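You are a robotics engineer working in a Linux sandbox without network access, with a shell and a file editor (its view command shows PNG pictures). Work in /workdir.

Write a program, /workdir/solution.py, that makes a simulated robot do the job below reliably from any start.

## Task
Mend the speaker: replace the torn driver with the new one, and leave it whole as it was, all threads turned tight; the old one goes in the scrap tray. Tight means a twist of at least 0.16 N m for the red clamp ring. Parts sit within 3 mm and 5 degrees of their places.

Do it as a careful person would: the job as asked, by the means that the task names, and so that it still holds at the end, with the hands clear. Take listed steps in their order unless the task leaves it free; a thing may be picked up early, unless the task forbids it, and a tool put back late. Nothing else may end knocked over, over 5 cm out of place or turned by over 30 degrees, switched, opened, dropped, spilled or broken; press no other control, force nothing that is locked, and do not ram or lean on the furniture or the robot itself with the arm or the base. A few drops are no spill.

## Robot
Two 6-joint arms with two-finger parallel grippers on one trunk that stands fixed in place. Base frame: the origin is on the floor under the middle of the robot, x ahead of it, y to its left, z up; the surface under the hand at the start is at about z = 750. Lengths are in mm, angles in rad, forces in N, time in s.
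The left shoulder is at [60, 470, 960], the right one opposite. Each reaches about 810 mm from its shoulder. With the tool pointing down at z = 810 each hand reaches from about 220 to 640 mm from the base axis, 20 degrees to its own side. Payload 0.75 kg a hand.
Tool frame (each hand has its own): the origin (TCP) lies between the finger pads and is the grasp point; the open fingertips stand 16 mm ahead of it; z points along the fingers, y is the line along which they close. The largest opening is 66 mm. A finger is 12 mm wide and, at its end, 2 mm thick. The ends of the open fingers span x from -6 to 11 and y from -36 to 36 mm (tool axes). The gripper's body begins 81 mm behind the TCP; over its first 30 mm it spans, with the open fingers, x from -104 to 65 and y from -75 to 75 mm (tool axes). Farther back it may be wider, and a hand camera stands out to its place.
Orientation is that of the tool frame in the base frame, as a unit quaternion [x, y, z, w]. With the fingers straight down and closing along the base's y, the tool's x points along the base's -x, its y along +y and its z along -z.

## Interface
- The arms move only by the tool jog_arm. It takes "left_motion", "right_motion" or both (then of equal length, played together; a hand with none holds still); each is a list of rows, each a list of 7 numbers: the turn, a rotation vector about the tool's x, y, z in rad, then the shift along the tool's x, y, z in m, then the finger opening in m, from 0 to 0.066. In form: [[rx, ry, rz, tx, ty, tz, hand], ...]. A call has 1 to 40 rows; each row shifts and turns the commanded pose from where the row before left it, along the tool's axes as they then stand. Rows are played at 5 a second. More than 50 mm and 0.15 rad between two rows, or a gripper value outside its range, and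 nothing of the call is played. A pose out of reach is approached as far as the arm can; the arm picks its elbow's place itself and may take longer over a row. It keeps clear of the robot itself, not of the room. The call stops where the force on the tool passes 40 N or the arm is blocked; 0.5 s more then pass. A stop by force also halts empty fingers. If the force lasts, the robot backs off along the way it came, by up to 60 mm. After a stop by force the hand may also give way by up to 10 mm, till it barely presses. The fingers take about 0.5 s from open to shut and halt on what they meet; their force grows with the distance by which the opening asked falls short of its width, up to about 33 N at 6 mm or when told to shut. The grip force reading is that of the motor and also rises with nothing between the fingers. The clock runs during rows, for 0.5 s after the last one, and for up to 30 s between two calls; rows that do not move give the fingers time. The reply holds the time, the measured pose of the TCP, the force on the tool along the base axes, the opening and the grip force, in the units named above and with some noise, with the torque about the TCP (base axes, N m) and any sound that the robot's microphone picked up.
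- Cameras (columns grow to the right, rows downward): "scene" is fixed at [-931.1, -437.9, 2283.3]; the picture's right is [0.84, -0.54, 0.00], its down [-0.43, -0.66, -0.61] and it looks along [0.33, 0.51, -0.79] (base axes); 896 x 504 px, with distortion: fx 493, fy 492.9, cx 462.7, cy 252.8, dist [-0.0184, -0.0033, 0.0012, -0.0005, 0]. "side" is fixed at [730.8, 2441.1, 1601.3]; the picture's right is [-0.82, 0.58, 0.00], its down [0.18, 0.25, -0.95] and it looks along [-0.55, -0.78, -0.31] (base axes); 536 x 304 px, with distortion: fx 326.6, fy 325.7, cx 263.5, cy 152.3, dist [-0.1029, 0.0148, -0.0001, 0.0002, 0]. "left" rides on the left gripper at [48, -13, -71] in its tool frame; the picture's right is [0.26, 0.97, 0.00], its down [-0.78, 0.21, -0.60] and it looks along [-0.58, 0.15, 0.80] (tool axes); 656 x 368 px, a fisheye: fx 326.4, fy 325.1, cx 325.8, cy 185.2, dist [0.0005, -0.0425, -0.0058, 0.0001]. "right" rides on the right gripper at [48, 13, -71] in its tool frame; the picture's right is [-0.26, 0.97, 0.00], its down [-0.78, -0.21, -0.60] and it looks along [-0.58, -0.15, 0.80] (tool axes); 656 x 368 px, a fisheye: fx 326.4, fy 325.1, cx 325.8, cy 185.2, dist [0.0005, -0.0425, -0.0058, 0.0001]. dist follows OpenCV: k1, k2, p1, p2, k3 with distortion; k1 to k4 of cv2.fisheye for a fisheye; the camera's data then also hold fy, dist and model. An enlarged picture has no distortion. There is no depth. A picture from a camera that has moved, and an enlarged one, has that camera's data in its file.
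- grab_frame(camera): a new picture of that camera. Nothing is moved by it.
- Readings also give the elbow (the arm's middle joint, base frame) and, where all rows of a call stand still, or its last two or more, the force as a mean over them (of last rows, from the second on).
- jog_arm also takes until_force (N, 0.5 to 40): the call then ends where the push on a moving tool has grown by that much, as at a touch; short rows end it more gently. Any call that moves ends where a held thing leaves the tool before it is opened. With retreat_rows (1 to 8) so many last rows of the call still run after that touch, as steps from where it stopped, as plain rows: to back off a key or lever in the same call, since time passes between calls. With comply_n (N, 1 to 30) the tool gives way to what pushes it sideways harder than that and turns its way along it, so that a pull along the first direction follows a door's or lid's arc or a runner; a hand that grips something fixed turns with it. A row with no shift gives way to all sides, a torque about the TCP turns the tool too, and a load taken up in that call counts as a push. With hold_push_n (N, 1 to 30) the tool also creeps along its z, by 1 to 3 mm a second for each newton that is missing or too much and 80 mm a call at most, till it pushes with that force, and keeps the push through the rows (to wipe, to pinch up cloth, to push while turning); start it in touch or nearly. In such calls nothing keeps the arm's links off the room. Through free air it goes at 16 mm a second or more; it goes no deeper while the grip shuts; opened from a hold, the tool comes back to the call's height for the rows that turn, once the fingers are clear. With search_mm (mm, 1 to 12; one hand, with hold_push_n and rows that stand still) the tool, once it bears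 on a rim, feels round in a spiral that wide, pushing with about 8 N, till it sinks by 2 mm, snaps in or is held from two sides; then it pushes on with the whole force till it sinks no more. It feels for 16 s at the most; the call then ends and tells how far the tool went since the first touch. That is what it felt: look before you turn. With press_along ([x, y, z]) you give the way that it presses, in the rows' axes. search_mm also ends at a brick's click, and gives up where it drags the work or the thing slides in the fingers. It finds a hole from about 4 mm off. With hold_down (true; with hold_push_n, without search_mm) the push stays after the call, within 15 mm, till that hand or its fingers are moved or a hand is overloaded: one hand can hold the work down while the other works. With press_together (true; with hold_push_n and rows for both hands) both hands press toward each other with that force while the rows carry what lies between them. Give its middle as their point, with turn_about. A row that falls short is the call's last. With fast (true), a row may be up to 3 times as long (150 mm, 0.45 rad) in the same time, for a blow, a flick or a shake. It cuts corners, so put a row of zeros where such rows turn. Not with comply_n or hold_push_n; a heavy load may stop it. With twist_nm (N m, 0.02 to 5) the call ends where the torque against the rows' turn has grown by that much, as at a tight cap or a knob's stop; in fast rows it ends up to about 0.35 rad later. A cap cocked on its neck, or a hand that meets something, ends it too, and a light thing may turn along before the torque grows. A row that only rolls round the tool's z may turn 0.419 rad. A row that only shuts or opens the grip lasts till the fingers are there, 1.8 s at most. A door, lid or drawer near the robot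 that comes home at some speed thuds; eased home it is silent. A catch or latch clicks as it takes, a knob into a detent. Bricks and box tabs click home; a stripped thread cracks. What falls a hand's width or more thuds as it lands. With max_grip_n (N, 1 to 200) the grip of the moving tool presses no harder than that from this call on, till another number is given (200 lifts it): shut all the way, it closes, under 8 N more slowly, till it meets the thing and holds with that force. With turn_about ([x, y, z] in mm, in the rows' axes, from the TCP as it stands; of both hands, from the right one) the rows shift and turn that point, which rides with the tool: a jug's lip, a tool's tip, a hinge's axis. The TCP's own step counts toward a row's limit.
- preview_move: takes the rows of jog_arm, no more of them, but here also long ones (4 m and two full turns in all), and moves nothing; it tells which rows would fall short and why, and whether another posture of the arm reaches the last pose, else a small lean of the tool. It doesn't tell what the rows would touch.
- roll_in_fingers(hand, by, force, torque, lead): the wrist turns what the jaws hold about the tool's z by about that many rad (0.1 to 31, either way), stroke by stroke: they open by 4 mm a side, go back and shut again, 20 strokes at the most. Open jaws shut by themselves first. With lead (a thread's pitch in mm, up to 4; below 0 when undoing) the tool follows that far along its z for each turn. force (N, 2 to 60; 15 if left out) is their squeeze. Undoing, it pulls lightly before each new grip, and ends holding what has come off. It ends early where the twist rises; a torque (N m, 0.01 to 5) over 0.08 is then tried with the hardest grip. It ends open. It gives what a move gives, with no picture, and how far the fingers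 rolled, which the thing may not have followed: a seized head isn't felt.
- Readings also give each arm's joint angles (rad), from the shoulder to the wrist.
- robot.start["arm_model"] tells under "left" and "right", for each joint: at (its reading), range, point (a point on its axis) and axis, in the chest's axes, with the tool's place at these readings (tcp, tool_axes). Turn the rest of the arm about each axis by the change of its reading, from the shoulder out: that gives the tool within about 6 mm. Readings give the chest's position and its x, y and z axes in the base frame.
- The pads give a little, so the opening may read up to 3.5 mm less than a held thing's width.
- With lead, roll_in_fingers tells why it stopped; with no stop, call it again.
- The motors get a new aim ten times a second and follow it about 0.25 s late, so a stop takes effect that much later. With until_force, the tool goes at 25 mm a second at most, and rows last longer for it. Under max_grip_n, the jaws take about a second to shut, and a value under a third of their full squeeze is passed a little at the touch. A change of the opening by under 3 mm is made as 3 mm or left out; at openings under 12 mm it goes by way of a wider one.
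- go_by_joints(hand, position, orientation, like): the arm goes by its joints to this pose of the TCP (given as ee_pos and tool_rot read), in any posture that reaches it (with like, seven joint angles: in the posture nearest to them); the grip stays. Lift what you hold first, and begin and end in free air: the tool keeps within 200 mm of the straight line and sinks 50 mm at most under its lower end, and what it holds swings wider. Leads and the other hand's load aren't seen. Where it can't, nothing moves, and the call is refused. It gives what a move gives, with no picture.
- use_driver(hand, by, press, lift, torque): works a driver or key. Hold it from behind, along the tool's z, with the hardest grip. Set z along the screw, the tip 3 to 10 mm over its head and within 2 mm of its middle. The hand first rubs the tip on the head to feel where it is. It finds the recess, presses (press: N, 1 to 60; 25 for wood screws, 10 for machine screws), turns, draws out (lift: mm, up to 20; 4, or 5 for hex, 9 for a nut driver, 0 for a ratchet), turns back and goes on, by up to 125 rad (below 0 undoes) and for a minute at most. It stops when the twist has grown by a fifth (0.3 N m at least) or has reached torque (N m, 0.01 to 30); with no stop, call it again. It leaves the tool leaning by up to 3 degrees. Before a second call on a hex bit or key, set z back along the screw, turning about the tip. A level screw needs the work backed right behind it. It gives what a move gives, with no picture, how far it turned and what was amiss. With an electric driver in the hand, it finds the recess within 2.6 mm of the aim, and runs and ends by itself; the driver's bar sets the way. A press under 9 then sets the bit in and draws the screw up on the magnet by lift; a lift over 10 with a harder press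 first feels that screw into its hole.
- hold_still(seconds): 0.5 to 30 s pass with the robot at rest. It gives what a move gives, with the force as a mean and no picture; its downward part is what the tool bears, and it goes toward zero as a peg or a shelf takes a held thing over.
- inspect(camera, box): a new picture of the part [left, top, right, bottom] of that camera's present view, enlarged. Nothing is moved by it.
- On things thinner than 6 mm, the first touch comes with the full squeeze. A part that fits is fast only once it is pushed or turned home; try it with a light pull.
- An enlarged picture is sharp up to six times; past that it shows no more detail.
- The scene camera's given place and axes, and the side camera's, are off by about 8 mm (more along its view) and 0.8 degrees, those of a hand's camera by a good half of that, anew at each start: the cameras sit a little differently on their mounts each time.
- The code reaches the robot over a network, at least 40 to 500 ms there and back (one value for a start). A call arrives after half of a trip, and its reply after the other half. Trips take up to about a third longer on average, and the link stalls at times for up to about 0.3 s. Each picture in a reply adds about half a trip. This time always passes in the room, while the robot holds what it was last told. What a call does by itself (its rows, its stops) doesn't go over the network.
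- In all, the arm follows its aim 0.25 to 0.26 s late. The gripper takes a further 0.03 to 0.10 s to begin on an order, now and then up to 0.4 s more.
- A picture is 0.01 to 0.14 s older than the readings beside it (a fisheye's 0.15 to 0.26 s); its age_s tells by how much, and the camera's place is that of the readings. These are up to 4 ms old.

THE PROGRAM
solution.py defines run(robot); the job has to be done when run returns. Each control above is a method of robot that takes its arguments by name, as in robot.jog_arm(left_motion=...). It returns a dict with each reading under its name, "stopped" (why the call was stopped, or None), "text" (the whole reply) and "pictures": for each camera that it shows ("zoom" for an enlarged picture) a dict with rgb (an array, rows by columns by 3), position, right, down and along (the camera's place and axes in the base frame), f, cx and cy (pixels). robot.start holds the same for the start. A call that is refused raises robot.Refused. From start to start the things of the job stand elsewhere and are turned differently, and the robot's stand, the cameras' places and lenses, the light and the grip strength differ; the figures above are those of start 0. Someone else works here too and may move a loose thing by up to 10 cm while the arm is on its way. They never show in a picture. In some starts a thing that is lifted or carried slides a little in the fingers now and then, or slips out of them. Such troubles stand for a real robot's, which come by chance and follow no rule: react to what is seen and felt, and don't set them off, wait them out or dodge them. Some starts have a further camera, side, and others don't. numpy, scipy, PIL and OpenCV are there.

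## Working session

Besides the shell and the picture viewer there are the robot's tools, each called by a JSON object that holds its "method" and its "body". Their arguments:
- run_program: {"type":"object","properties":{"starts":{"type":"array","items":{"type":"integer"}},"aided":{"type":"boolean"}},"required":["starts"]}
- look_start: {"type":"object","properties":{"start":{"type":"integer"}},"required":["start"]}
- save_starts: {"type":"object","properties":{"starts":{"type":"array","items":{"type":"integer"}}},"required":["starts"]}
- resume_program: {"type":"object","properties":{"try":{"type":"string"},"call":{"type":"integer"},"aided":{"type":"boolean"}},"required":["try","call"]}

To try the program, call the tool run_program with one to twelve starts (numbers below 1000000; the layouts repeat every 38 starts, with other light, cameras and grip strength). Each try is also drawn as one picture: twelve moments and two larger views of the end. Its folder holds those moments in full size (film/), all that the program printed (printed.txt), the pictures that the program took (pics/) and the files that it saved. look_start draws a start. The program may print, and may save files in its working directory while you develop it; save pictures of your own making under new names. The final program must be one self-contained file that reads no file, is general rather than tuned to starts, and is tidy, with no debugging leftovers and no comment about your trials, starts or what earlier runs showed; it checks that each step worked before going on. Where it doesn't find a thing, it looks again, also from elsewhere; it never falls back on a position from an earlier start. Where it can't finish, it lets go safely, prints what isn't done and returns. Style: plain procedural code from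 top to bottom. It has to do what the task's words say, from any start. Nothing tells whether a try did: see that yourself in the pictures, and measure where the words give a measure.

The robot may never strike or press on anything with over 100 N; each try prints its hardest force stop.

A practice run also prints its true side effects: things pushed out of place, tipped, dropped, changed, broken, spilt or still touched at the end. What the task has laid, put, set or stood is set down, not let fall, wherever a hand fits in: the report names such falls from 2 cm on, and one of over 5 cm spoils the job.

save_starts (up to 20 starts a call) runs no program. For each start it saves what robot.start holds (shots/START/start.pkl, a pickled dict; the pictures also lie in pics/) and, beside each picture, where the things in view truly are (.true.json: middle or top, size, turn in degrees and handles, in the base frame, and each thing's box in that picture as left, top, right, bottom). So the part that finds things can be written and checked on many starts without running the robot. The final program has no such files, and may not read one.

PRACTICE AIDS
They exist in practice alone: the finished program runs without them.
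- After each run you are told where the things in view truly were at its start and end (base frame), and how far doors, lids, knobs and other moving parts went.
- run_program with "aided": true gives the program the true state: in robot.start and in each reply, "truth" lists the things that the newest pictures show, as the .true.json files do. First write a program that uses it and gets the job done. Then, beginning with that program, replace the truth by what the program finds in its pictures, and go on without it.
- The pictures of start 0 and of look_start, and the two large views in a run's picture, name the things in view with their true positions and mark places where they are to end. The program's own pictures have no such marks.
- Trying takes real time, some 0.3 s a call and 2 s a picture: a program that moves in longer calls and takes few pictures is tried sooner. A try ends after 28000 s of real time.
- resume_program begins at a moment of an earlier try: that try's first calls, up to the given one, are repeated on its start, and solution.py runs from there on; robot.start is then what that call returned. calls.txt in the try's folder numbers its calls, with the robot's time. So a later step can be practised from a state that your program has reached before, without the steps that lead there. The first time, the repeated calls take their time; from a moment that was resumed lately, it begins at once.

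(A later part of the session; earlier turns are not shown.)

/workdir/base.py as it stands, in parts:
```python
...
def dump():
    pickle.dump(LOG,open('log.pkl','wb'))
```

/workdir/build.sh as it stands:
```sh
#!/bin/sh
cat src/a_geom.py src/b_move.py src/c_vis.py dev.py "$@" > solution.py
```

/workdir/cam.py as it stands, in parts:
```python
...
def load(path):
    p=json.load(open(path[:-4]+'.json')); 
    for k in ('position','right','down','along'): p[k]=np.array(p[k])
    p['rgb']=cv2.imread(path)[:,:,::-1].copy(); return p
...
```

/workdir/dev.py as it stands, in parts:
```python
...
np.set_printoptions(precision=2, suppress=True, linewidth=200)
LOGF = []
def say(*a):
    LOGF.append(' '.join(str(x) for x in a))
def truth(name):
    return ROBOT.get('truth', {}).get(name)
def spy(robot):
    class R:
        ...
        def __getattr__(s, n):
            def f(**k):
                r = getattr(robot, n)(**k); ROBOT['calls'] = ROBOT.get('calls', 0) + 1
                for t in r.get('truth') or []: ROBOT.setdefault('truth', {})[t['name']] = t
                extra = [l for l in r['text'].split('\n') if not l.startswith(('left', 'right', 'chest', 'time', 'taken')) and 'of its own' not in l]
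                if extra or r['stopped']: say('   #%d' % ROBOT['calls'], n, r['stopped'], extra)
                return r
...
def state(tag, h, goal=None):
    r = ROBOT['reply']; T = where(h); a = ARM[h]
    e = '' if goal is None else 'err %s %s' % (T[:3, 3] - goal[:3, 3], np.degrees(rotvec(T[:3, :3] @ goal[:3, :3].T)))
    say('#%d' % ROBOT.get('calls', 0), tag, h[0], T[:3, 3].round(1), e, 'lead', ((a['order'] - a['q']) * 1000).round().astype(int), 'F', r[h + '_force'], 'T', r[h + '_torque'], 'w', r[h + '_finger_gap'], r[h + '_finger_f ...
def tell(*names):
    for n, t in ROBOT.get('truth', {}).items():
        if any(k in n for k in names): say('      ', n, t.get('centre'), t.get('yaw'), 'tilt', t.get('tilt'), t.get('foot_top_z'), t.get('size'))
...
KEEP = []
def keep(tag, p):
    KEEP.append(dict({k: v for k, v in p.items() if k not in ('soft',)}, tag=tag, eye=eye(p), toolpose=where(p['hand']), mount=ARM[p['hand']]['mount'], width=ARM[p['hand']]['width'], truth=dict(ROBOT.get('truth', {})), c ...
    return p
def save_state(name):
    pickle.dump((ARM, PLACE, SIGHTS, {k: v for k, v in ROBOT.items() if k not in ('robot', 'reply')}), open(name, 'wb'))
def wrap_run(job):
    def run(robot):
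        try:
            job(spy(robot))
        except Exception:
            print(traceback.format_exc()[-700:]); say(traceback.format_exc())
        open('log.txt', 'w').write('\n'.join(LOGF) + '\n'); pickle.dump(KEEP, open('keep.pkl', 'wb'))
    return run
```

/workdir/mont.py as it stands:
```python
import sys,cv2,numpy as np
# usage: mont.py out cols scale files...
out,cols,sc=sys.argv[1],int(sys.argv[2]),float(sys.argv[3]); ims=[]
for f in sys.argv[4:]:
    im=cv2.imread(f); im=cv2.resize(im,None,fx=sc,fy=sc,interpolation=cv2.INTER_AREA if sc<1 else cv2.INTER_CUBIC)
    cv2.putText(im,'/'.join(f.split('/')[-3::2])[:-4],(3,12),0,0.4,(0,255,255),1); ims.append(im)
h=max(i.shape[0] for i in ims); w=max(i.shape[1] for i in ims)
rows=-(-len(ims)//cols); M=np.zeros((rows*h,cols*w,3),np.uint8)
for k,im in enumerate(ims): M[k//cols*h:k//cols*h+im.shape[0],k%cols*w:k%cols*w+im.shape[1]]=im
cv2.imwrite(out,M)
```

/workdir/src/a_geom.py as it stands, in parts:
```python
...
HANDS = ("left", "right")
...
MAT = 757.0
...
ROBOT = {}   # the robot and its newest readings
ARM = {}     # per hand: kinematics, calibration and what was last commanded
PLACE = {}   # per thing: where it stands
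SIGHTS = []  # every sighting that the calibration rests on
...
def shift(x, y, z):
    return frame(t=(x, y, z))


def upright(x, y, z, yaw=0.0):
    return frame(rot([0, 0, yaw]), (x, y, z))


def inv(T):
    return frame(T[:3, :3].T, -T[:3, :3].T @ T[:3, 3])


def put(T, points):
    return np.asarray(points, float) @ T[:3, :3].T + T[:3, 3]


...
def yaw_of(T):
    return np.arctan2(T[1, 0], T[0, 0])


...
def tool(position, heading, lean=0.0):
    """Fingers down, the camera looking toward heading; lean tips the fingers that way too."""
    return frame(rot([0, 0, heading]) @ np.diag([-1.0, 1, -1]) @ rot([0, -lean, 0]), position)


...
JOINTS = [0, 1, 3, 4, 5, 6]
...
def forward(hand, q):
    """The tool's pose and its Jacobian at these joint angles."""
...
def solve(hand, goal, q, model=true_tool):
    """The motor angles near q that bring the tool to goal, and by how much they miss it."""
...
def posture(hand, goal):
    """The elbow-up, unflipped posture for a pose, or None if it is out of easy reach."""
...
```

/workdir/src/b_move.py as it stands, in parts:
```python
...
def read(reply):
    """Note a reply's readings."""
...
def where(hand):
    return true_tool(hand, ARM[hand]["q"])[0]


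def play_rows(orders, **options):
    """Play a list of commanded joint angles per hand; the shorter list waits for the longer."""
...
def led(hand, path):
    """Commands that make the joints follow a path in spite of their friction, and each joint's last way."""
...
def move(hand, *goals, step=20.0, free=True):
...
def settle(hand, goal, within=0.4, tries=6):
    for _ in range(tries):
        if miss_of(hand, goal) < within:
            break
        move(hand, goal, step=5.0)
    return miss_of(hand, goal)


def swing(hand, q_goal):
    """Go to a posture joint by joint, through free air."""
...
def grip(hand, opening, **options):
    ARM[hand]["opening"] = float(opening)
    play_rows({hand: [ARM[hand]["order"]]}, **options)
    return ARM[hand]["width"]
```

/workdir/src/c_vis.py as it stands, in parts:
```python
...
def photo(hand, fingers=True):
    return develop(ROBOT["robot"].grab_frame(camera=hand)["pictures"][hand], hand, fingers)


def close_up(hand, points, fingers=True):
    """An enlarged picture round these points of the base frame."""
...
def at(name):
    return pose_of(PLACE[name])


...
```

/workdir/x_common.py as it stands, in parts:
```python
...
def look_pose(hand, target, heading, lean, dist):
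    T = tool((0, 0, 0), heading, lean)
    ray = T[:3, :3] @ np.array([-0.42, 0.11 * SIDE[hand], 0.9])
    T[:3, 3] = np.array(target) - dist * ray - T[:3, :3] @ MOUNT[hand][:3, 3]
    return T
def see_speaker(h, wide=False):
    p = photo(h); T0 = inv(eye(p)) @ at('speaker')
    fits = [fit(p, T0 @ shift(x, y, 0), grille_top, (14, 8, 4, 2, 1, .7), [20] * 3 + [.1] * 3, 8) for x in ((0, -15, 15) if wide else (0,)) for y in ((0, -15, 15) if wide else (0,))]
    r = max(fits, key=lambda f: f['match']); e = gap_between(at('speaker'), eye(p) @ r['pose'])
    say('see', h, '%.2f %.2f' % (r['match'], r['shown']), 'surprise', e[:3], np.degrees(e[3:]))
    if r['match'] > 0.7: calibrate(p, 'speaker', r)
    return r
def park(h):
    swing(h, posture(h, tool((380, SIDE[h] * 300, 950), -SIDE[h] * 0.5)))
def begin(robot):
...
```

```bash
cd /workdir && cat x1.py; cat x2.py; ls start0/pics shots/0/pics; cat shots/0/pics/*scene.true.json | head -80; ls runs/008_start0/pics | head -50
```

```text
def job(robot):
    begin(robot)
    S = at('speaker'); yaw = yaw_of(S); h = 'left'
    T = tool(put(S, [0, 0, 110]), yaw); swing(h, posture(h, T)); state('over', h, T)
    rng = np.random.default_rng(0)
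    for k in range(6):
        G = shift(*rng.uniform(-1, 1, 3) * (10 if k < 3 else 2)) @ T
        for i in range(4):
            move(h, G, step=5); state('try%d' % i, h, G)
        say((ARM[h]['play'] * 1000).round(1).tolist())
    settle(h, T); see_speaker(h)
    for z in (-8, -16, -24):
        G = shift(0, 0, z) @ T; move(h, G, step=3); state('down', h, G)
    see_speaker(h)
    T = tool((400, 60, 900), -0.0); swing(h, posture(h, T))
    T = tool((400, -130, 830), 1.3, 0.7); swing('right', posture('right', T)); keep('hand', photo('right'))
    T = tool((400, 60, 900), -1.4); swing(h, posture(h, T)); keep('hand', photo('right'))
run = wrap_run(job)
def job(robot):
    set_up(robot); h='left'
    T = tool((400,130,880), -0.8); swing(h, posture(h, T)); a=ARM[h]
    base=a['q']+PLAY.mean(1); play_rows({h:[base]*3})
    for j,amp,st in ((5,12,1),(4,14,1),(2,18,1.5),(0,8,1)):
        seq=np.r_[np.arange(0,amp,st),np.arange(amp,-amp,-st),np.arange(-amp,0.1,st)]
        q0=a['q'].copy(); out=[]; oth=[]
        for s in seq:
            o=base.copy(); o[j]+=s/1000; o2=o.copy(); o2[1]+=0.008; r=play_rows({h:[o2,o]})
            raw=np.array(r['left_joint angles'])[JOINTS]
            out.append('%g:%.0f'%(s,(raw[j]-base[j])*1000)); oth.append(raw-q0)
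        say(j,' '.join(out)); say('   ptp',np.ptp(oth,axis=0)*1000)
    for k in range(12):
        o2=base.copy(); o2[1]+=0.008; r=play_rows({h:[o2,base]}); say(r['left_ee_pos'],r['left_joint angles'],r['left_force'],r['left_torque'])
run = wrap_run(job)
shots/0/pics:
000_left.json
000_left.png
000_left.true.json
000_right.json
000_right.png
000_right.true.json
000_scene.json
000_scene.png
000_scene.true.json
000_side.json
000_side.png
000_side.true.json

start0/pics:
000_left.json
000_left.png
000_right.json
000_right.png
000_scene.json
000_scene.png
000_side.json
000_side.png
{"time_s": 0.0, "things": [{"name": "black speaker housing", "centre": [356.0, 71.0, 777.0], "size": [120.0, 60.0, 40.0], "yaw": -88.0, "tilt": 0, "foot_top_z": [757.0, 797.0], "box": [653, 244, 688, 269]}, {"name": "new driver", "centre": [371.0, -64.0, 769.0], "size": [36.0, 36.0, 24.0], "yaw": -63.0, "tilt": 0, "foot_top_z": [757.0, 781.0], "box": [695, 270, 706, 280]}, {"name": "grey speaker grille", "centre": [356.0, 71.0, 800.0], "size": [120.0, 60.0, 26.0], "yaw": -88.0, "tilt": 0, "foot_top_z": [787.0, 813.0], "box": [654, 233, 691, 265]}, {"name": "scrap", "top": [418.0, -215.0, 761.0], "size": [94.0, 74.0], "yaw": -90.0}, {"name": "teal kit board", "centre": [448.0, -5.0, 758.0], "size": [640.0, 320.0, 16.0], "yaw": -90.0, "tilt": 0, "foot_top_z": [750.0, 766.0], "box": [623, 205, 784, 342]}, {"name": "scrap tray", "centre": [418.0, -215.0, 768.0], "size": [100.0, 80.0, 22.0], "yaw": -90.0, "tilt": 0, "foot_top_z": [757.0, 779.0], "box": [723, 283, 760, 315]}]}000_left.json
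000_left.png
000_right.json
000_right.png
000_scene.json
000_scene.png
000_side.json
000_side.png
006_right.json
006_right.png
008_right.json
008_right.png
011_right.json
011_right.png
013_right.json
013_right.png
017_left.json
017_left.png
020_left.json
020_left.png
023_left.json
023_left.png
025_left.json
025_left.png
066_left.json
066_left.png
071_left.json
071_left.png
075_right.json
075_right.png
078_right.json
078_right.png
```

View /workdir/start0/pics/000_scene.png

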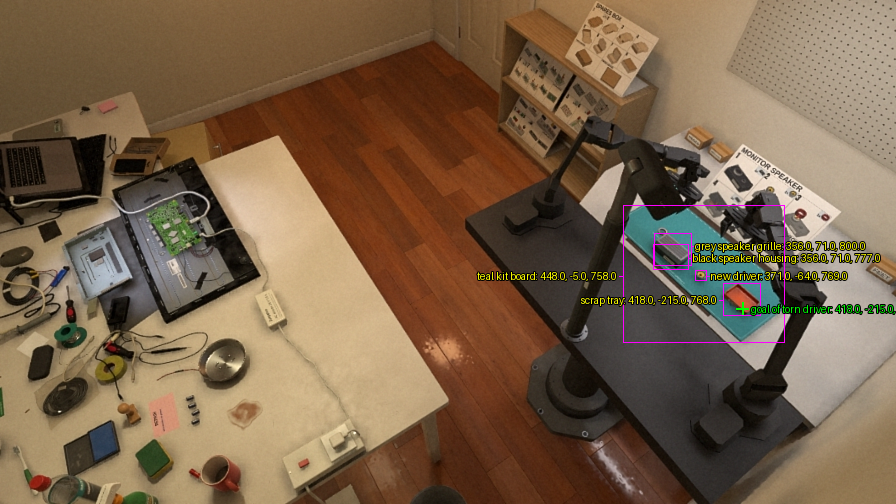

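View /workdir/start0/pics/000_right.png

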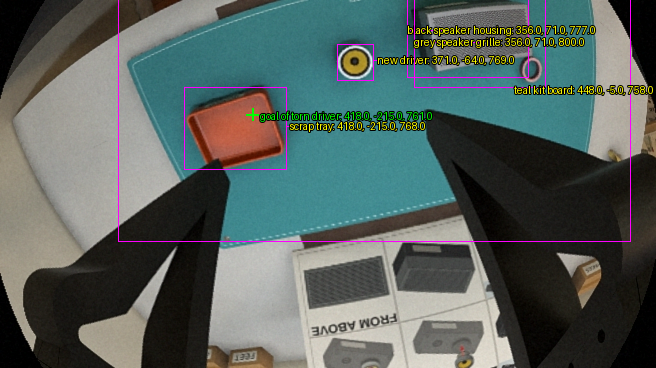

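```bash
cd /workdir && python3 mont.py /tmp/m.png 1 1.6 runs/008_start0/pics/075_right.png runs/008_start0/pics/078_right.png; python3 - <<'E'
import json,glob
for i in range(38):
    t={x['name']:x for x in json.load(open(f'shots/{i}/pics/000_scene.true.json'))['things']}
    g=t.get('black speaker housing') or t.get('grey speaker grille'); d=t.get('new driver'); s=t.get('scrap tray'); b=t['teal kit board']
    print(i,g and (g['centre'][:2],g['yaw']),d and d['centre'][:2],s and s['centre'][:2],b['centre'][:2],b['yaw'])
E
```

```text
0 ([356.0, 71.0], -88.0) [371.0, -64.0] [418.0, -215.0] [448.0, -5.0] -90.0
1 ([426.0, -55.0], -96.0) [351.0, 127.0] [407.0, -209.0] [441.0, 0.0] -91.0
2 ([510.0, 167.0], -112.0) [377.0, 69.0] [419.0, -207.0] [443.0, 4.0] -88.0
3 ([444.0, 24.0], -120.0) [394.0, 208.0] [402.0, -221.0] [433.0, -11.0] -90.0
4 ([360.0, -32.0], -134.0) [318.0, 93.0] [408.0, -219.0] [438.0, -9.0] -90.0
5 ([437.0, -46.0], -64.0) [472.0, 161.0] [468.0, -265.0] [498.0, -55.0] -90.0
6 ([407.0, -76.0], -43.0) [361.0, 41.0] [418.0, -315.0] [448.0, -105.0] -90.0
7 ([403.0, -94.0], -144.0) [320.0, 116.0] [412.0, -223.0] [440.0, -13.0] -89.0
8 ([450.0, -74.0], -118.0) [352.0, 62.0] [418.0, -215.0] [448.0, -5.0] -90.0
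9 ([512.0, 148.0], -114.0) [337.0, 94.0] [418.0, -215.0] [448.0, -5.0] -90.0
10 ([458.0, -81.0], -83.0) [358.0, 187.0] [408.0, -217.0] [440.0, -8.0] -91.0
11 ([449.0, 76.0], -142.0) [344.0, 227.0] [417.0, -208.0] [443.0, 2.0] -89.0
12 ([493.0, 68.0], -147.0) [327.0, 108.0] [417.0, -212.0] [445.0, -2.0] -89.0
13 ([494.0, 101.0], -125.0) [396.0, 193.0] [413.0, -225.0] [437.0, -14.0] -88.0
14 ([454.0, 36.0], -124.0) [501.0, 167.0] [403.0, -215.0] [439.0, -6.0] -92.0
15 ([388.0, -17.0], -113.0) [346.0, 178.0] [396.0, -215.0] [430.0, -5.0] -91.0
16 ([355.0, -15.0], -121.0) [358.0, 199.0] [408.0, -222.0] [433.0, -11.0] -89.0
17 ([360.0, -42.0], -117.0) [344.0, 197.0] [414.0, -212.0] [442.0, -2.0] -89.0
18 ([388.0, 45.0], -71.0) [455.0, 211.0] [418.0, -215.0] [448.0, -5.0] -90.0
19 ([393.0, 69.0], -125.0) [375.0, -40.0] [410.0, -211.0] [440.0, -1.0] -90.0
20 ([469.0, -47.0], -126.0) [375.0, 197.0] [408.0, -207.0] [435.0, 4.0] -89.0
21 ([464.0, 77.0], -49.0) [364.0, -50.0] [407.0, -206.0] [436.0, 4.0] -90.0
22 ([413.0, 30.0], -80.0) [328.0, 63.0] [418.0, -215.0] [448.0, -5.0] -90.0
23 ([421.0, -69.0], -137.0) [328.0, 147.0] [414.0, -223.0] [439.0, -12.0] -89.0
24 ([380.0, -92.0], -43.0) [475.0, 52.0] [418.0, -315.0] [448.0, -105.0] -90.0
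25 ([454.0, -31.0], -38.0) [329.0, 174.0] [400.0, -274.0] [431.0, -64.0] -90.0
26 ([524.0, 143.0], -126.0) [367.0, 177.0] [418.0, -215.0] [448.0, -5.0] -90.0
27 ([488.0, 190.0], -72.0) [370.0, 89.0] [409.0, -223.0] [438.0, -13.0] -90.0
28 ([412.0, 12.0], -72.0) [359.0, 176.0] [418.0, -265.0] [448.0, -55.0] -90.0
29 ([512.0, 94.0], -116.0) [320.0, 36.0] [407.0, -210.0] [435.0, 0.0] -90.0
30 ([471.0, -95.0], -99.0) [329.0, 41.0] [410.0, -226.0] [441.0, -16.0] -90.0
31 ([406.0, 28.0], -101.0) [363.0, 201.0] [418.0, -215.0] [448.0, -5.0] -90.0
32 ([485.0, 57.0], -59.0) [467.0, 180.0] [408.0, -214.0] [438.0, -4.0] -90.0
33 ([405.0, -137.0], -116.0) [317.0, 13.0] [408.0, -306.0] [438.0, -96.0] -90.0
34 ([523.0, 91.0], -70.0) [429.0, 204.0] [418.0, -215.0] [448.0, -5.0] -90.0
35 ([398.0, -58.0], -52.0) [335.0, 180.0] [418.0, -215.0] [448.0, -5.0] -90.0
36 ([515.0, 106.0], -109.0) [348.0, 209.0] [418.0, -215.0] [448.0, -5.0] -90.0
37 ([449.0, 26.0], -96.0) [476.0, 163.0] [404.0, -218.0] [440.0, -9.0] -92.0
```

View /tmp/m.png

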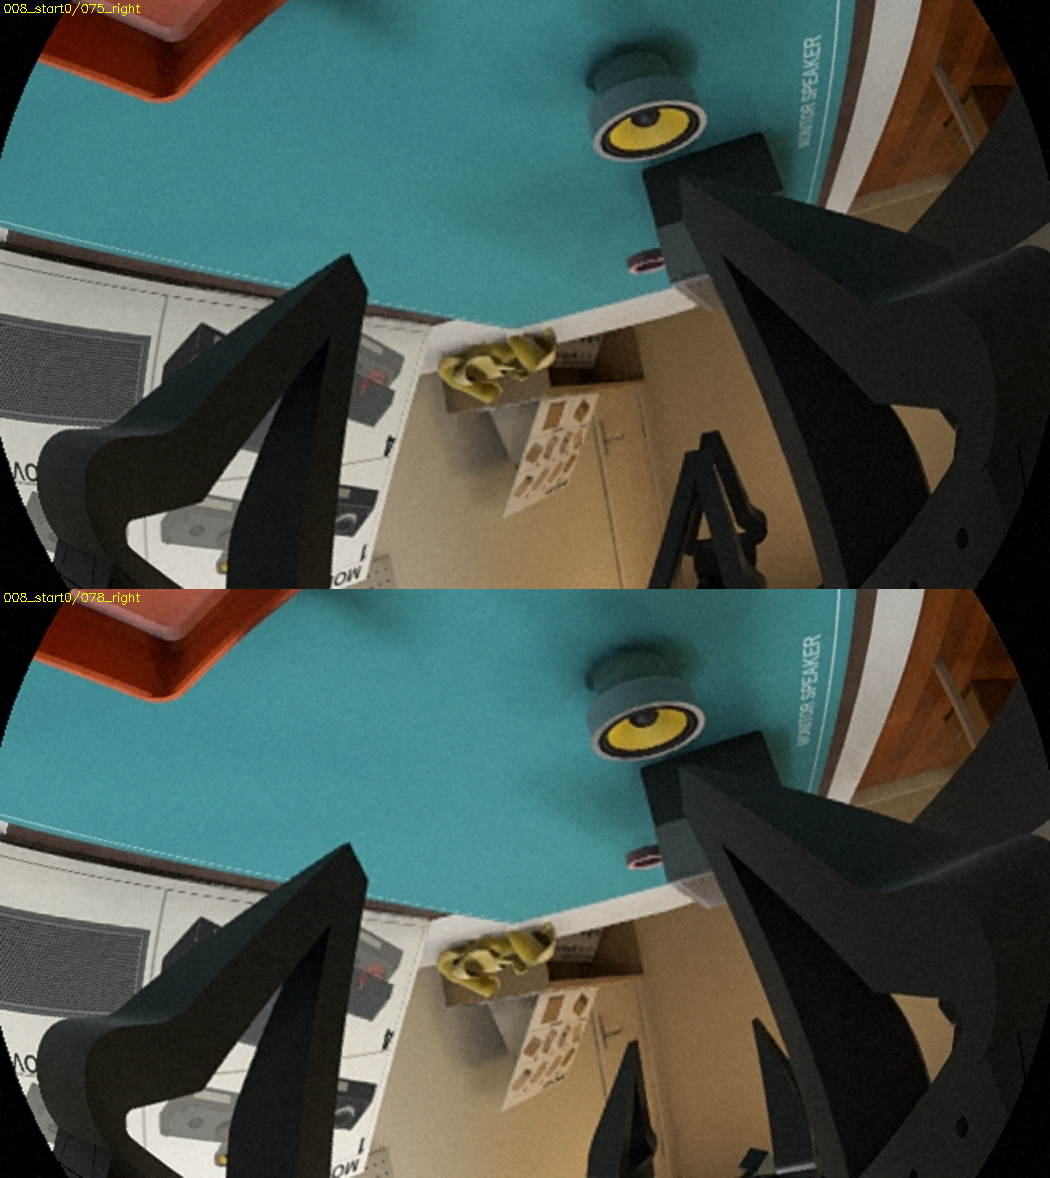

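```bash
cd /workdir && python3 - <<'E'
s=open('dev.py').read()
s=s.replace("                extra = [l for l","                if 'left_force' in r: REC.append({'call': ROBOT['calls'], 'n': n, 'order': {h: ARM[h]['order'].copy() for h in HANDS}, **{k: v for k, v in r.items() if k not in ('pictures', 'text')}})\n                extra = [l for l")
s=s.replace("LOGF = []","LOGF = []; REC = []")
s=s.replace("pickle.dump(KEEP, open('keep.pkl', 'wb'))","pickle.dump(KEEP, open('keep.pkl', 'wb')); pickle.dump(REC, open('rec.pkl', 'wb')); save_state('state.pkl')")
open('dev.py','w').write(s)
E
cat > x3.py <<'E'
def tip_at(point, heading, lean):
    return tool(point, heading, lean) @ shift(-4, 0, -14)
def job(robot):
    begin(robot)
    S = at('speaker'); yaw = yaw_of(S)
    G = {'right': tip_at(put(S, [12, 0, 15]), yaw + np.pi, 0.85), 'left': tip_at(put(S, [-4, 0, 44]), yaw, 0.8)}
    for h in ('right', 'left'):
        back = G[h] @ shift(0, 0, -70); back[2, 3] += 20
        swing(h, posture(h, back)); state('back', h, back); keep('back', photo(h)); see_speaker(h)
        near = shift(0, 0, 48 if h == 'right' else 20) @ G[h]
        move(h, near, step=10); state('near', h, near)
        settle(h, near, 1.0, 3); state('near', h, near)
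        move(h, G[h], step=6); state('at', h, G[h]); keep('at', photo(h))
        grip(h, 0); state('shut', h, G[h])
    keep('both', photo('right')); tell('speaker')
    base = {h: ARM[h]['order'].copy() for h in HANDS}; q0 = {h: ARM[h]['q'].copy() for h in HANDS}
    for d in (10, 20, 30, 40, 50, 60):
        o = {}
        for h in HANDS:
            T = forward(h, base[h])[0]
            o[h] = [solve(h, shift(0, 0, s * (1 if h == 'left' else -0.6)) @ T, base[h], forward)[0] for s in (d - 5, d, d)]
        play_rows(o)
        for h in HANDS: state('pull %d' % d, h, G[h])
        keep('pull', photo('right')); tell('speaker')
        if where('left')[2, 3] - G['left'][2, 3] > 18: break
    move('left', shift(0, 0, 70) @ G['left']); state('up', 'left'); keep('up', photo('right')); keep('up', photo('left')); tell('speaker', 'ring', 'driver')
run = wrap_run(job)
E
./build.sh x_common.py x3.py
```

```text
(no output)
```

{"method": "run_program", "body": {"starts": [0], "aided": true}}

```text
start 0: the program ran to its end; ended at 99 s after 52 calls; force stops 0; side effects: sp box is still touched; sp grille is still touched; picture: runs/011_start0/film.png
truly, at the start (base frame, mm): black speaker housing middle [356.0, 71.0, 777.0], turned -88.0 degrees; new driver middle [371.0, -64.0, 769.0], turned -63.0 degrees; grey speaker grille middle [356.0, 71.0, 800.0], turned -88.0 degrees; scrap top [418.0, -215.0, 761.0], turned -90.0 degrees; teal kit board middle [448.0, -5.0, 758.0], turned -90.0 degrees; scrap tray middle [418.0, -215.0, 768.0], turned -90.0 degrees
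truly, at the end (base frame, mm): black speaker housing middle [354.0, 82.0, 777.0], turned -88.0 degrees; new driver middle [371.0, -64.0, 769.0], turned -63.0 degrees; red clamp ring middle [353.0, 104.0, 800.0], turned -88.0 degrees; grey speaker grille middle [356.0, 77.0, 857.0], turned -89.0 degrees; torn driver middle [353.0, 104.0, 794.0], turned -88.0 degrees; scrap top [418.0, -215.0, 761.0], turned -90.0 degrees; teal kit board middle [448.0, -5.0, 758.0], turned -90.0 degrees; scrap tray middle [418.0, -215.0, 768.0], turned -90.0 degrees; leaflet middle [738.0, -5.0, 883.0], turned -90.0 degrees
```

```bash
cd /workdir && cat runs/011_start0/log.txt; ls runs/011_start0/pics | tail -24
```

```text
mount 1.0
mount 1.0
#3 view r [310.4  18.2 951.5] err [-1.5  -0.49 -0.77] [-0.07 -0.22 -0.23] lead [  1  17 -20   4   9   2] F [-9.4, -18.2, -3.7] T [0.24, -0.02, 0.03] w 66.0 0.1
see right 0.98 1.00 surprise [13.54  7.1  -5.08] [ 1.03 -2.8  -0.44]
#5 view r [366.1  25.7 919. ] err [0.37 1.35 0.87] [ 0.14  0.15 -0.09] lead [-3  7  2  3 -4 -4] F [-15.5, -21.2, -4.7] T [0.25, -0.24, -0.04] w 66.0 0.0
see right 0.90 1.00 surprise [-2.06  0.55 -0.55] [ 0.31  0.32 -0.15]
#7 view r [294.5  60.2 902.2] err [ 0.37 -0.93 -7.79] [-0.39  0.18  0.18] lead [  3 -28  -6   1   5   8] F [8.6, 24.1, 0.6] T [-0.33, 0.16, -0.06] w 66.0 0.0
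see right 0.99 0.90 surprise [-0.55 -0.08  1.51] [-0.1  -0.06 -0.18]
#9 view r [321.1  23.5 901.6] err [1.06 1.26 2.18] [ 0.02 -0.22 -0.13] lead [ -4 -30   5  10  -7  -8] F [7.8, 17.7, -1.0] T [-0.35, 0.08, -0.03] w 66.0 0.0
see right 0.97 0.97 surprise [-0.59  0.1   0.36] [-0.23 -0.19 -0.1 ]
fault [-0.   -0.68  0.02  2.46 -1.44 -1.98  0.   -0.26 -0.15 -0.24  0.03 -0.  ] [-0.04  0.01 -0.06] [-0.02  0.12  0.11] spot [352.21  76.93] -86.6514311198478
#12 view l [299.5 123.9 953.1] err [-1.75  1.24  0.81] [ 0.29 -0.19 -0.04] lead [  3  17 -12   0  -5   5] F [-6.4, 9.9, -1.4] T [0.19, 0.19, 0.0] w 66.0 0.0
see left 1.00 1.00 surprise [11.02  6.38  1.11] [ 1.02 -0.1  -3.34]
#14 view l [305.2  70.3 916.7] err [-0.04  1.14 -1.47] [ 0.49 -0.31  0.01] lead [  1  15 -15   7   8   1] F [-5.3, 10.6, -1.0] T [-0.1, -0.04, -0.05] w 66.0 0.0
see left 0.97 0.90 surprise [1.23 0.47 2.07] [ 0.77 -0.06  0.41]
#16 view l [356.5 123.7 916.8] err [ 1.08 -0.75 -1.35] [-0.24  0.21  0.47] lead [ -1 -26   5   4  -1  -3] F [8.4, -10.7, -0.1] T [0.09, 0.01, -0.03] w 66.0 0.0
see left 1.00 1.00 surprise [-1.23  0.45 -2.05] [ 0.84 -0.07 -0.03]
#18 view l [309.3 120.  901.1] err [-0.55 -0.31  1.7 ] [-0.23  0.04 -0.22] lead [  4 -22   5  -2  -3  11] F [8.0, -10.8, -2.0] T [0.21, 0.1, -0.02] w 66.0 0.0
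see left 1.00 1.00 surprise [ 0.94 -0.97  0.21] [-0.54 -0.09 -0.2 ]
fault [-1.5  -0.14 -0.17  1.77  0.67 -0.18  0.   -0.15 -0.23  0.09 -0.28 -0.  ] [-0.03 -0.02 -0.08] [-0.07  0.38  0.31] spot [359.93  73.32] -87.94212888461462
#21 back r [362.3   5.  857.2] err [-0.19  4.13  6.79] [ 0.58 -0.69  0.49] lead [ 3 14 -9  5 -6  1] F [-6.9, -7.8, 3.4] T [-0.03, 0.16, 0.3] w 66.0 0.1
see right 0.47 1.00 surprise [-8.57  1.35  5.57] [ 0.77  5.12 -1.23]
#24 near r [359.5  52.  830.3] err [-1.12 -1.42 -1.96] [-0.24  0.25  0.03] lead [  3  14 -15  -6  -6   7] F [-7.7, -11.4, 3.2] T [0.08, 0.24, 0.18] w 66.0 0.0
#27 near r [358.8  51.6 829.3] err [-1.81 -1.82 -2.96] [-0.32  0.65 -0.04] lead [  3 -24   1   3   1   2] F [4.1, 5.1, -5.3] T [0.05, -0.17, -0.28] w 66.0 0.1
#28 at r [361.2  54.7 786. ] err [0.56 1.22 1.8 ] [0.08 0.09 0.01] lead [  3  14  -6  12  -9 -13] F [-6.6, -8.5, 5.9] T [0.0, 0.19, 0.3] w 66.0 0.0
#30 shut r [361.3  55.7 786.1] err [0.64 2.24 1.85] [ 0.2  -0.19  0.04] lead [ 1 13 -5  7 -5 -6] F [-6.0, -7.8, 6.1] T [-0.04, 0.03, -0.02] w 59.6 33.0
#31 back l [357.8 134.7 882.7] err [ 0.05 -0.1   0.29] [ 0.14  0.32 -0.1 ] lead [  5  14  10  11  -8 -12] F [3.1, 0.7, 5.0] T [0.0, 0.15, -0.2] w 66.0 0.1
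see left 0.79 0.81 surprise [-0.55  0.43 -0.83] [ 0.79 -0.29  0.22]
#34 near l [360.1  83.1 834.8] err [ 0.62 -1.42  1.13] [-0.02 -0.02  0.02] lead [  3  14  -7  13  -5 -15] F [-7.4, 7.8, 4.9] T [-0.08, 0.16, -0.22] w 66.0 0.0
#37 near l [361.7  84.4 833.8] err [ 2.15 -0.13  0.21] [-0.11 -0.25  0.43] lead [ -3 -22  -6  -4  -1   2] F [3.0, -1.8, -5.8] T [-0.05, 0.13, -0.22] w 66.0 0.1
#38 at l [358.3  84.4 813.4] err [-1.27 -0.21 -0.25] [ 0.26 -0.05  0.18] lead [-2 17  4 -1  4 -4] F [2.6, 0.2, 4.8] T [-0.08, 0.14, -0.21] w 66.0 0.1
#40 shut l [358.2  84.6 812.9] err [-1.33  0.06 -0.69] [ 0.28 -0.11  0.15] lead [-2 16  3 -3  5  0] F [-2.0, 0.7, 6.6] T [0.04, -0.09, 0.24] w 58.9 32.9
       black speaker housing [357.0, 73.0, 777.0] -88.0 tilt 0 [757.0, 797.0] [120.0, 60.0, 40.0]
       grey speaker grille [357.0, 73.0, 800.0] -88.0 tilt 0 [787.0, 813.0] [120.0, 60.0, 26.0]
#42 pull 10 l [357.4  86.5 812.8] err [-2.13  1.93 -0.82] [ 0.99  0.43 -0.01] lead [ 0 -8  6 -6  6  9] F [2.9, -5.4, -4.3] T [-0.27, -0.54, 0.37] w 58.9 32.9
#42 pull 10 r [360.3  58.6 785.9] err [-0.37  5.14  1.68] [ 0.72 -0.04 -0.06] lead [ -2  21  -3   3  -8 -15] F [-8.1, -9.2, 10.6] T [-0.24, 0.13, 0.07] w 59.6 32.8
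       black speaker housing [356.0, 75.0, 777.0] -88.0 tilt 0 [757.0, 797.0] [120.0, 60.0, 40.0]
       grey speaker grille [356.0, 75.0, 800.0] -88.0 tilt 0 [787.0, 813.0] [120.0, 60.0, 26.0]
#44 pull 20 l [356.2  89.1 812.8] err [-3.37  4.54 -0.82] [ 1.99  0.8  -0.34] lead [  1 -28   7   1  11  15] F [8.3, -8.2, -11.7] T [-0.22, -0.78, 0.44] w 58.9 32.9
#44 pull 20 r [359.   61.4 786.1] err [-1.64  7.95  1.89] [ 1.33  0.02 -0.07] lead [ -6  31  -4  -4 -10 -16] F [-7.8, -7.7, 12.4] T [-0.19, 0.15, -0.09] w 59.6 32.6
       black speaker housing [354.0, 78.0, 777.0] -88.0 tilt 0 [757.0, 797.0] [120.0, 60.0, 40.0]
       grey speaker grille [354.0, 78.0, 800.0] -88.0 tilt 0 [787.0, 813.0] [120.0, 60.0, 26.0]
   #46 jog_arm None ['heard: pop']
#46 pull 30 l [353.8  89.1 822.5] err [-5.75  4.5   8.92] [ 2.04  1.7  -0.23] lead [  0 -28   6   8   4  -4] F [5.6, -4.9, -8.0] T [0.05, -0.18, 0.2] w 58.9 33.1
#46 pull 30 r [357.9  64.6 785.8] err [-2.78 11.1   1.59] [ 1.88 -0.01 -0.03] lead [-10  39  -3 -10 -12 -18] F [-12.1, -10.7, 18.0] T [-0.22, 0.12, -0.24] w 59.6 32.8
       black speaker housing [353.0, 81.0, 777.0] -88.0 tilt 0 [757.0, 797.0] [120.0, 60.0, 40.0]
       grey speaker grille [352.0, 77.0, 810.0] -88.0 tilt 1 [796.0, 824.0] [120.0, 60.0, 26.0]
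#48 pull 40 l [353.2  89.4 832.4] err [-6.36  4.8  18.77] [ 2.    1.84 -0.26] lead [  0 -27   3   5   3  -2] F [5.2, -5.2, -8.1] T [0.08, -0.17, 0.21] w 58.9 33.0
#48 pull 40 r [358.3  64.9 785.8] err [-2.35 11.42  1.54] [ 2.11 -0.06  0.09] lead [ -9  52  -6  -1 -17 -27] F [-16.0, -20.9, 24.6] T [-0.26, 0.16, -0.24] w 59.6 33.1
       black speaker housing [353.0, 81.0, 777.0] -88.0 tilt 0 [757.0, 797.0] [120.0, 60.0, 40.0]
       grey speaker grille [351.0, 77.0, 820.0] -88.0 tilt 1 [806.0, 834.0] [120.0, 60.0, 26.0]
#50 up l [358.   89.6 870.3]  lead [ -1 -46 -11  10   2   4] F [-0.8, 2.3, -14.2] T [0.36, -0.24, 0.23] w 58.9 33.1
       black speaker housing [354.0, 82.0, 777.0] -88.0 tilt 0 [757.0, 797.0] [120.0, 60.0, 40.0]
       new driver [371.0, -64.0, 769.0] -63.0 tilt 0 [757.0, 781.0] [36.0, 36.0, 24.0]
       grey speaker grille [356.0, 77.0, 857.0] -89.0 tilt 5 [839.0, 876.0] [120.0, 60.0, 26.0]
       red clamp ring [353.0, 104.0, 800.0] -88.0 tilt 0 [790.0, 809.0] [46.0, 46.0, 18.0]
       torn driver [353.0, 104.0, 794.0] -88.0 tilt 0 [782.0, 806.0] [36.0, 36.0, 24.0]
031_right.json
031_right.png
038_right.json
038_right.png
042_left.json
042_left.png
043_left.json
043_left.png
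050_left.json
050_left.png
052_right.json
052_right.png
055_right.json
055_right.png
057_right.json
057_right.png
059_right.json
059_right.png
061_right.json
061_right.png
064_right.json
064_right.png
065_left.json
065_left.png
```

View /workdir/runs/011_start0/film.png

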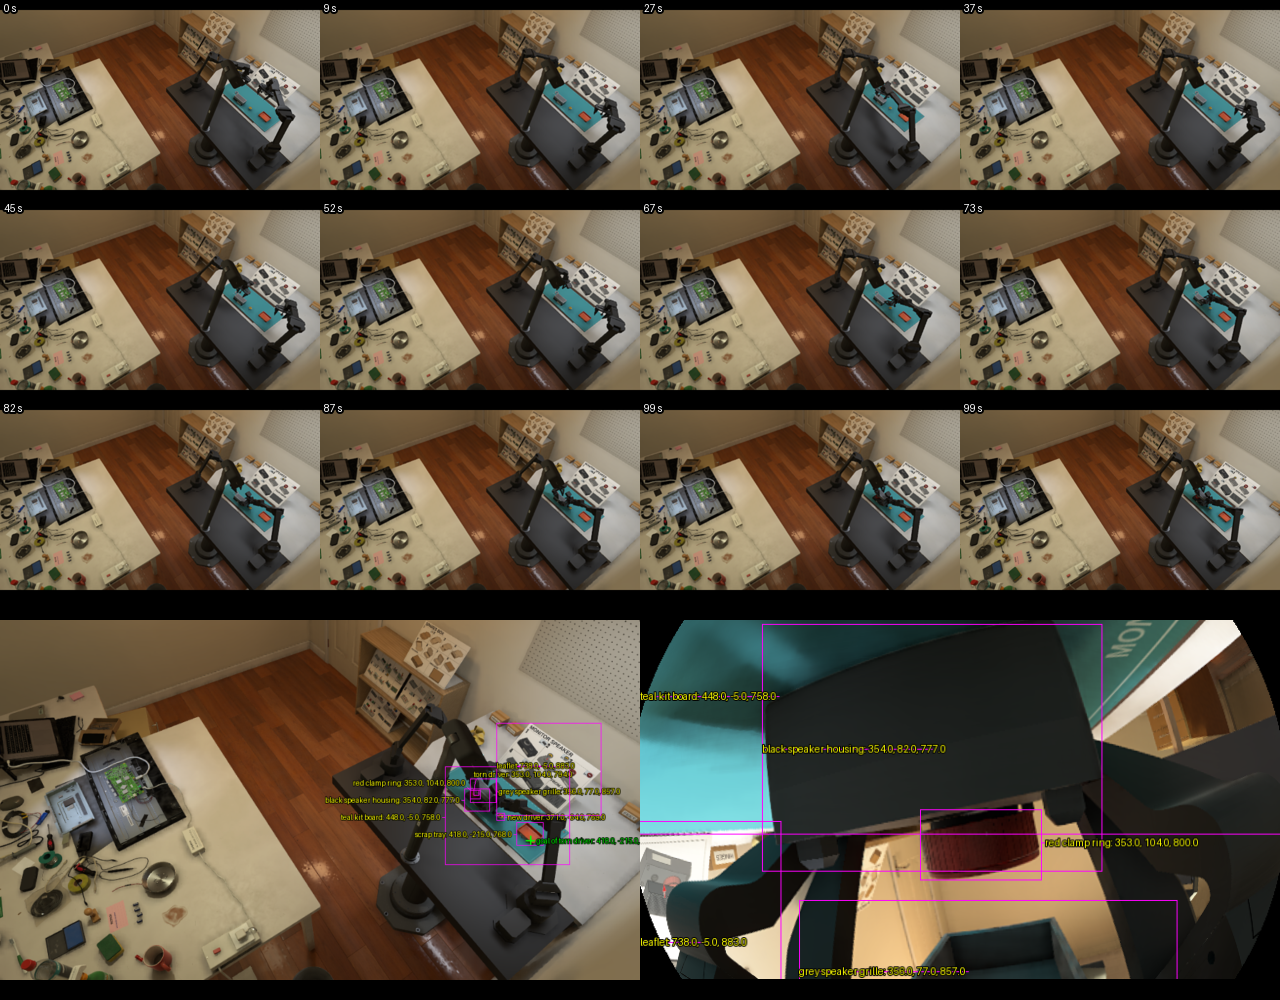

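```bash
cd /workdir
cat > off.py <<'E'
import sys, pickle
for f in ('src/a_geom.py','src/b_move.py','src/c_vis.py','dev.py','x_common.py'): exec(open('/workdir/'+f).read())
def load(d):
    A,P,S,R=pickle.load(open(d+'/state.pkl','rb')); ARM.update(A); PLACE.update(P); SIGHTS[:]=S; ROBOT.update(R)
    return pickle.load(open(d+'/rec.pkl','rb')), pickle.load(open(d+'/keep.pkl','rb'))
E
cat > /tmp/k.py <<'E'
exec(open('/workdir/off.py').read())
rec,keepd=load('/workdir/runs/011_start0')
X=[];Y=[]
for r in rec:
    for h in HANDS:
        q=np.array(r[h+'_joint angles'])[JOINTS]; T,J=forward(h,q)
        tau=J[:3].T@np.array(r[h+'_force'])/1000+J[3:].T@np.array(r[h+'_torque'])
        X.append(r['order'][h]-q);Y.append(tau)
X=np.array(X);Y=np.array(Y)
for j in range(6):
    k=np.polyfit(X[:,j],Y[:,j],1); print(j,k,np.std(Y[:,j]-np.polyval(k,X[:,j])),np.std(Y[:,j]))
for x,y in list(zip(X,Y))[40::2]: print((x*1000).round(),y)
print(rec[5].keys())
E
python3 /tmp/k.py
```

```text
0 [-119.74    0.37] 0.721996931483732 0.81728193039564
1 [-106.75   -0.69] 1.6465148397764102 2.736417749326516
2 [-266.37   -0.94] 1.7458195316669969 2.387882512179878
3 [-15.1   -0.02] 0.29098533057056847 0.30930252028692357
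4 [-150.41   -0.21] 1.5823345171213785 1.8461493494027041
5 [-5.35  0.01] 0.0618615173117285 0.07730614361064428
[  3.  14.  -8.  13.  -6. -15.] [ 0.85 -0.88  2.62 -0.6   1.41 -0.04]
[-3. 13.  8.  3.  2.  0.] [ 0.07 -2.21 -1.75  0.32 -0.02 -0.07]
[ -5. -21.  -7.   4.  -8.   3.] [ 0.24  2.63  2.28 -0.45  0.06  0.05]
[ -4. -22.  -6.  -4.  -1.   2.] [-0.43  2.38  0.46 -0.22 -0.53 -0.06]
[-2. 16.  5. -1.  5. -4.] [-0.86 -2.49 -1.96  0.35  0.14 -0.05]
[-2. 16.  3. -3.  5. -0.] [ 0.34 -2.87 -1.1   0.4   0.54  0.11]
[-0. -8.  6. -6.  6.  9.] [ 0.06  0.58 -1.61  0.44 -0.83 -0.1 ]
[  1. -27.   8.   1.  11.  15.] [-1.29  3.01 -2.02  0.36 -2.33 -0.2 ]
[ -0. -28.   6.   8.   5.  -4.] [-0.96  2.59 -0.72  0.13 -1.45  0.03]
[ -0. -27.   2.   6.   3.  -2.] [-0.74  2.74 -0.55  0.09 -1.39  0.04]
[ -0. -46. -11.  10.   2.   4.] [-0.59  6.92  5.14 -1.44 -0.75  0.01]
dict_keys(['call', 'n', 'order', 'stopped', 'time', 'left_ee_pos', 'left_tool_rot', 'left_force', 'left_torque', 'left_finger_gap', 'left_finger_force', 'left_joint angles', 'left_elbow', 'right_ee_pos', 'right_tool_rot', 'right_force', 'right_torque', 'right_finger_gap', 'right_finger_force', 'right_joint angles', 'right_elbow', "right joints allow a turn about the tool's z of", 'chest position', 'chest axes', 'truth'])
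```

```bash
cd /workdir && cat > /tmp/k.py <<'E'
exec(open('/workdir/off.py').read())
from scipy.optimize import least_squares
rec,keepd=load('/workdir/runs/011_start0')
D=[]
for r in rec:
    for h in HANDS:
        q=np.array(r[h+'_joint angles'])[JOINTS]; T,J=forward(h,q); J=J.copy(); J[:3]/=1000
        D.append((h,J,r['order'][h]-q,np.array(r[h+'_force']),np.array(r[h+'_torque'])))
def resF(x):
    return np.concatenate([np.linalg.solve(J[:3]@J[:3].T,J[:3]@(x[:6]*l+x[6+6*(h=='left'):12+6*(h=='left')]))+F for h,J,l,F,T in D])
s=least_squares(resF,np.zeros(18)); print(s.x, np.std(s.fun), np.std([d[3] for d in D]))
for lam in (1e-3,.01,.1,.3,1,3,10,100):
  def res(x):
    out=[]
    for h,J,l,F,T in D:
        w=np.linalg.solve(J@J.T+np.diag([0,0,0,lam,lam,lam]),J@(x[:6]*l+x[6+6*(h=='left'):12+6*(h=='left')]))
        out+=list(w[:3]+F)+list((w[3:]+T)*10)
    return np.array(out)
  s=least_squares(res,np.zeros(18)); f=s.fun.reshape(-1,6); print(lam,s.x, f[:,:3].std(),f[:,3:].std()/10)
def resT(x):
    return np.concatenate([np.linalg.solve(J[3:]@J[3:].T,J[3:]@(x[:6]*l+x[6+6*(h=='left'):12+6*(h=='left')]))+T for h,J,l,F,T in D])
s=least_squares(resT,np.zeros(18)); print(s.x, np.std(s.fun), np.std([d[4] for d in D]))
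print(rec[5]["right joints allow a turn about the tool's z of"])
E
python3 /tmp/k.py
```

```text
[     94.51     121.92     296.59     158.55     -11.64 -257439.69       1.73      -2.39       6.32       2.71      -5.69   11309.61      -0.98       1.91      -0.03       1.53       3.38    -598.49] 2.6658234347680825 7.288121852785995
0.001 [-14.95  66.49  -3.47   0.27  39.81   4.44  -0.1    0.97  -0.11  -0.01  -0.36  -0.01   0.01  -0.22   0.02   0.     0.34   0.01] 4.733647079529828 0.3218318560272893
0.01 [-15.39  69.01  -3.46   0.33  41.89   4.84  -0.08   0.94  -0.15  -0.    -0.36  -0.02   0.    -0.19   0.03   0.     0.34   0.01] 4.69181874340834 0.3211074076845565
0.1 [-9.38 85.81  8.81  0.61 60.41  7.72 -0.01  0.87 -0.22  0.05 -0.29 -0.04 -0.05  0.02  0.13 -0.02  0.31  0.01] 4.38073651674381 0.31464161755195097
0.3 [ 14.92 106.33  48.62   2.71  92.28  12.09  -0.03   0.87  -0.06   0.08  -0.14  -0.07  -0.15   0.33   0.37  -0.05   0.25  -0.02] 3.947852948259469 0.2978091130788051
1 [ 63.93 130.45 148.38  15.97 153.59  23.84  -0.26   0.9    0.37   0.15   0.09  -0.16  -0.19   0.77   0.78   0.03   0.11  -0.1 ] 3.514397082424354 0.23701952481705293
3 [ 77.15 136.42 234.69  51.9  205.13  49.8   -0.43   0.81   0.78   0.51   0.05  -0.47  -0.07   1.02   0.96   0.29   0.21  -0.31] 3.474007903851895 0.17420534572986796
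10 [ 85.47 139.2  278.1  155.41 208.97 133.93  -0.61   0.36   1.59   2.26  -0.99  -1.93  -0.2    1.46   0.78   0.98   1.19  -0.98] 3.4140124631198607 0.16152664111596607
100 [ 69.88 143.55 295.27 304.16 168.79 660.02  -1.18   0.12   2.47   5.43  -1.74  -6.66  -0.58   1.63   0.8    2.66   1.68  -2.33] 3.4076145032708958 0.15918942717429763
[-58.64  -5.7    2.91   0.95  41.43  -7.95  -0.07 -39.92  39.66   0.01   0.22  -0.09   0.42 -18.34  18.32   0.02  -0.17   0.34] 0.13598192651121435 0.16572474033615694
[2.967, -2.967]
```

```bash
cd /workdir && cat >> x_common.py <<'E'
def tip_at(point, heading, lean):
    return tool(point, heading, lean) @ shift(-4, 0, -14)
def tpose(name, z):
    t = truth(name); return upright(*t['centre'][:2], z, np.radians(t['yaw']))
def pull_grille():
    S = at('speaker'); yaw = yaw_of(S)
    G = {'right': tip_at(put(S, [12, 0, 15]), yaw + np.pi, 0.85), 'left': tip_at(put(S, [-4, 0, 44]), yaw, 0.8)}
    for h in ('right', 'left'):
        back = G[h] @ shift(0, 0, -70); back[2, 3] += 20
        swing(h, posture(h, back))
        near = shift(0, 0, 48 if h == 'right' else 20) @ G[h]
        move(h, near, step=10); state('near', h, near)
        move(h, G[h], step=6); state('at', h, G[h])
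        grip(h, 0); state('shut', h, G[h])
    h = 'left'
    for d in (4, 8, 12, 16, 20, 25, 30):
        o, _ = led(h, [ARM[h]['q'], solve(h, shift(0, 0, d) @ G[h], ARM[h]['q'])[0]])
        o = [between_q for between_q in np.linspace(ARM[h]['order'], o[-1], 4)[1:]]
        r = play_rows({h: o + o[-1:]})
        for k in HANDS: state('pull %d' % d, k, G[k])
        if where('left')[2, 3] - G['left'][2, 3] - (where('right')[2, 3] - G['right'][2, 3]) > 6: break
    grip('right', 66); move('right', shift(0, 0, 5) @ G['right'], G['right'] @ shift(-10, 0, -90)); park('right')
    move('left', shift(0, 0, 50) @ G['left']); state('up', 'left')
    D = upright(500, 230, MAT - 30, -np.pi / 2) @ inv(S) @ G['left']
    move('left', shift(0, 0, 80) @ D); state('over', 'left', shift(0, 0, 80) @ D); keep('held', photo('left')); tell('grille')
    move('left', shift(0, 0, -2) @ D, step=8, free=False); state('down', 'left', D)
    grip('left', 66); move('left', shift(0, 0, 60) @ D); keep('laid', photo('left')); tell('speaker')
E
cat > x4.py <<'E'
def job(robot):
    begin(robot); pull_grille()
    S = at('speaker'); yaw = yaw_of(S); h = 'left'
    c = put(S, [-10, 0, 40]); rad = np.arctan2(c[1] - 470, c[0] - 60)
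    box = put(S, [[x, y, z] for x in (-66, 66) for y in (-36, 36) for z in (0, 56)])
    for hd, ln, d in ((0, -0.3, 190), (0.7, 0.3, 170), (-0.7, 0.5, 170)):
        T = look_pose(h, c, rad + hd, ln, d); q = posture(h, T)
        if q is None: say('no'); continue
        swing(h, q); keep('open', photo(h)); keep('openz', close_up(h, box)); tell('speaker', 'ring')
    R = tpose('red clamp ring', 800); R[:2, 3] += PLACE['speaker']['spot'][:2] - [356, 71]
    G = tool(R[:3, 3] + [0, 0, 13], rad, 0)
    swing(h, posture(h, shift(0, 0, 50) @ G)); keep('over', photo(h))
    move(h, G, step=6); state('ring', h, G); keep('atring', photo(h))
    say(robot.preview_move(left_motion=[[0, 0, 0, 0, 0, 0, 0.066]])['text'])
    grip(h, 0); state('shut', h, G); keep('shut', photo(h)); tell('ring', 'housing')
    for k in range(4):
        r = read(robot.roll_in_fingers(hand=h, by=-3.0, force=25, torque=0.5, lead=-2)); state('rolled', h, G); say(ARM[h]['q'], [x for x in r.keys() if not x.startswith(HANDS)])
        keep('rolled', photo(h)); tell('ring', 'housing')
run = wrap_run(job)
E
./build.sh x_common.py x4.py
```

```text
(no output)
```

{"method": "run_program", "body": {"starts": [0], "aided": true}}

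```text
start 0: the program ran to its end; ended at 273 s after 65 calls; force stops 0; side effects: none; picture: runs/012_start0/film.png
truly, at the start (base frame, mm): black speaker housing middle [356.0, 71.0, 777.0], turned -88.0 degrees; new driver middle [371.0, -64.0, 769.0], turned -63.0 degrees; grey speaker grille middle [356.0, 71.0, 800.0], turned -88.0 degrees; scrap top [418.0, -215.0, 761.0], turned -90.0 degrees; teal kit board middle [448.0, -5.0, 758.0], turned -90.0 degrees; scrap tray middle [418.0, -215.0, 768.0], turned -90.0 degrees
truly, at the end (base frame, mm): black speaker housing middle [376.0, 66.0, 777.0], turned -55.0 degrees; new driver middle [371.0, -64.0, 769.0], turned -63.0 degrees; red clamp ring middle [364.0, 84.0, 801.0], turned 49.0 degrees; grey speaker grille middle [503.0, 219.0, 770.0], turned -89.0 degrees; torn driver middle [363.0, 84.0, 794.0], turned -56.0 degrees; scrap top [418.0, -215.0, 761.0], turned -90.0 degrees; teal kit board middle [448.0, -5.0, 758.0], turned -90.0 degrees; scrap tray middle [418.0, -215.0, 768.0], turned -90.0 degrees; leaflet middle [738.0, -5.0, 883.0], turned -90.0 degrees
```

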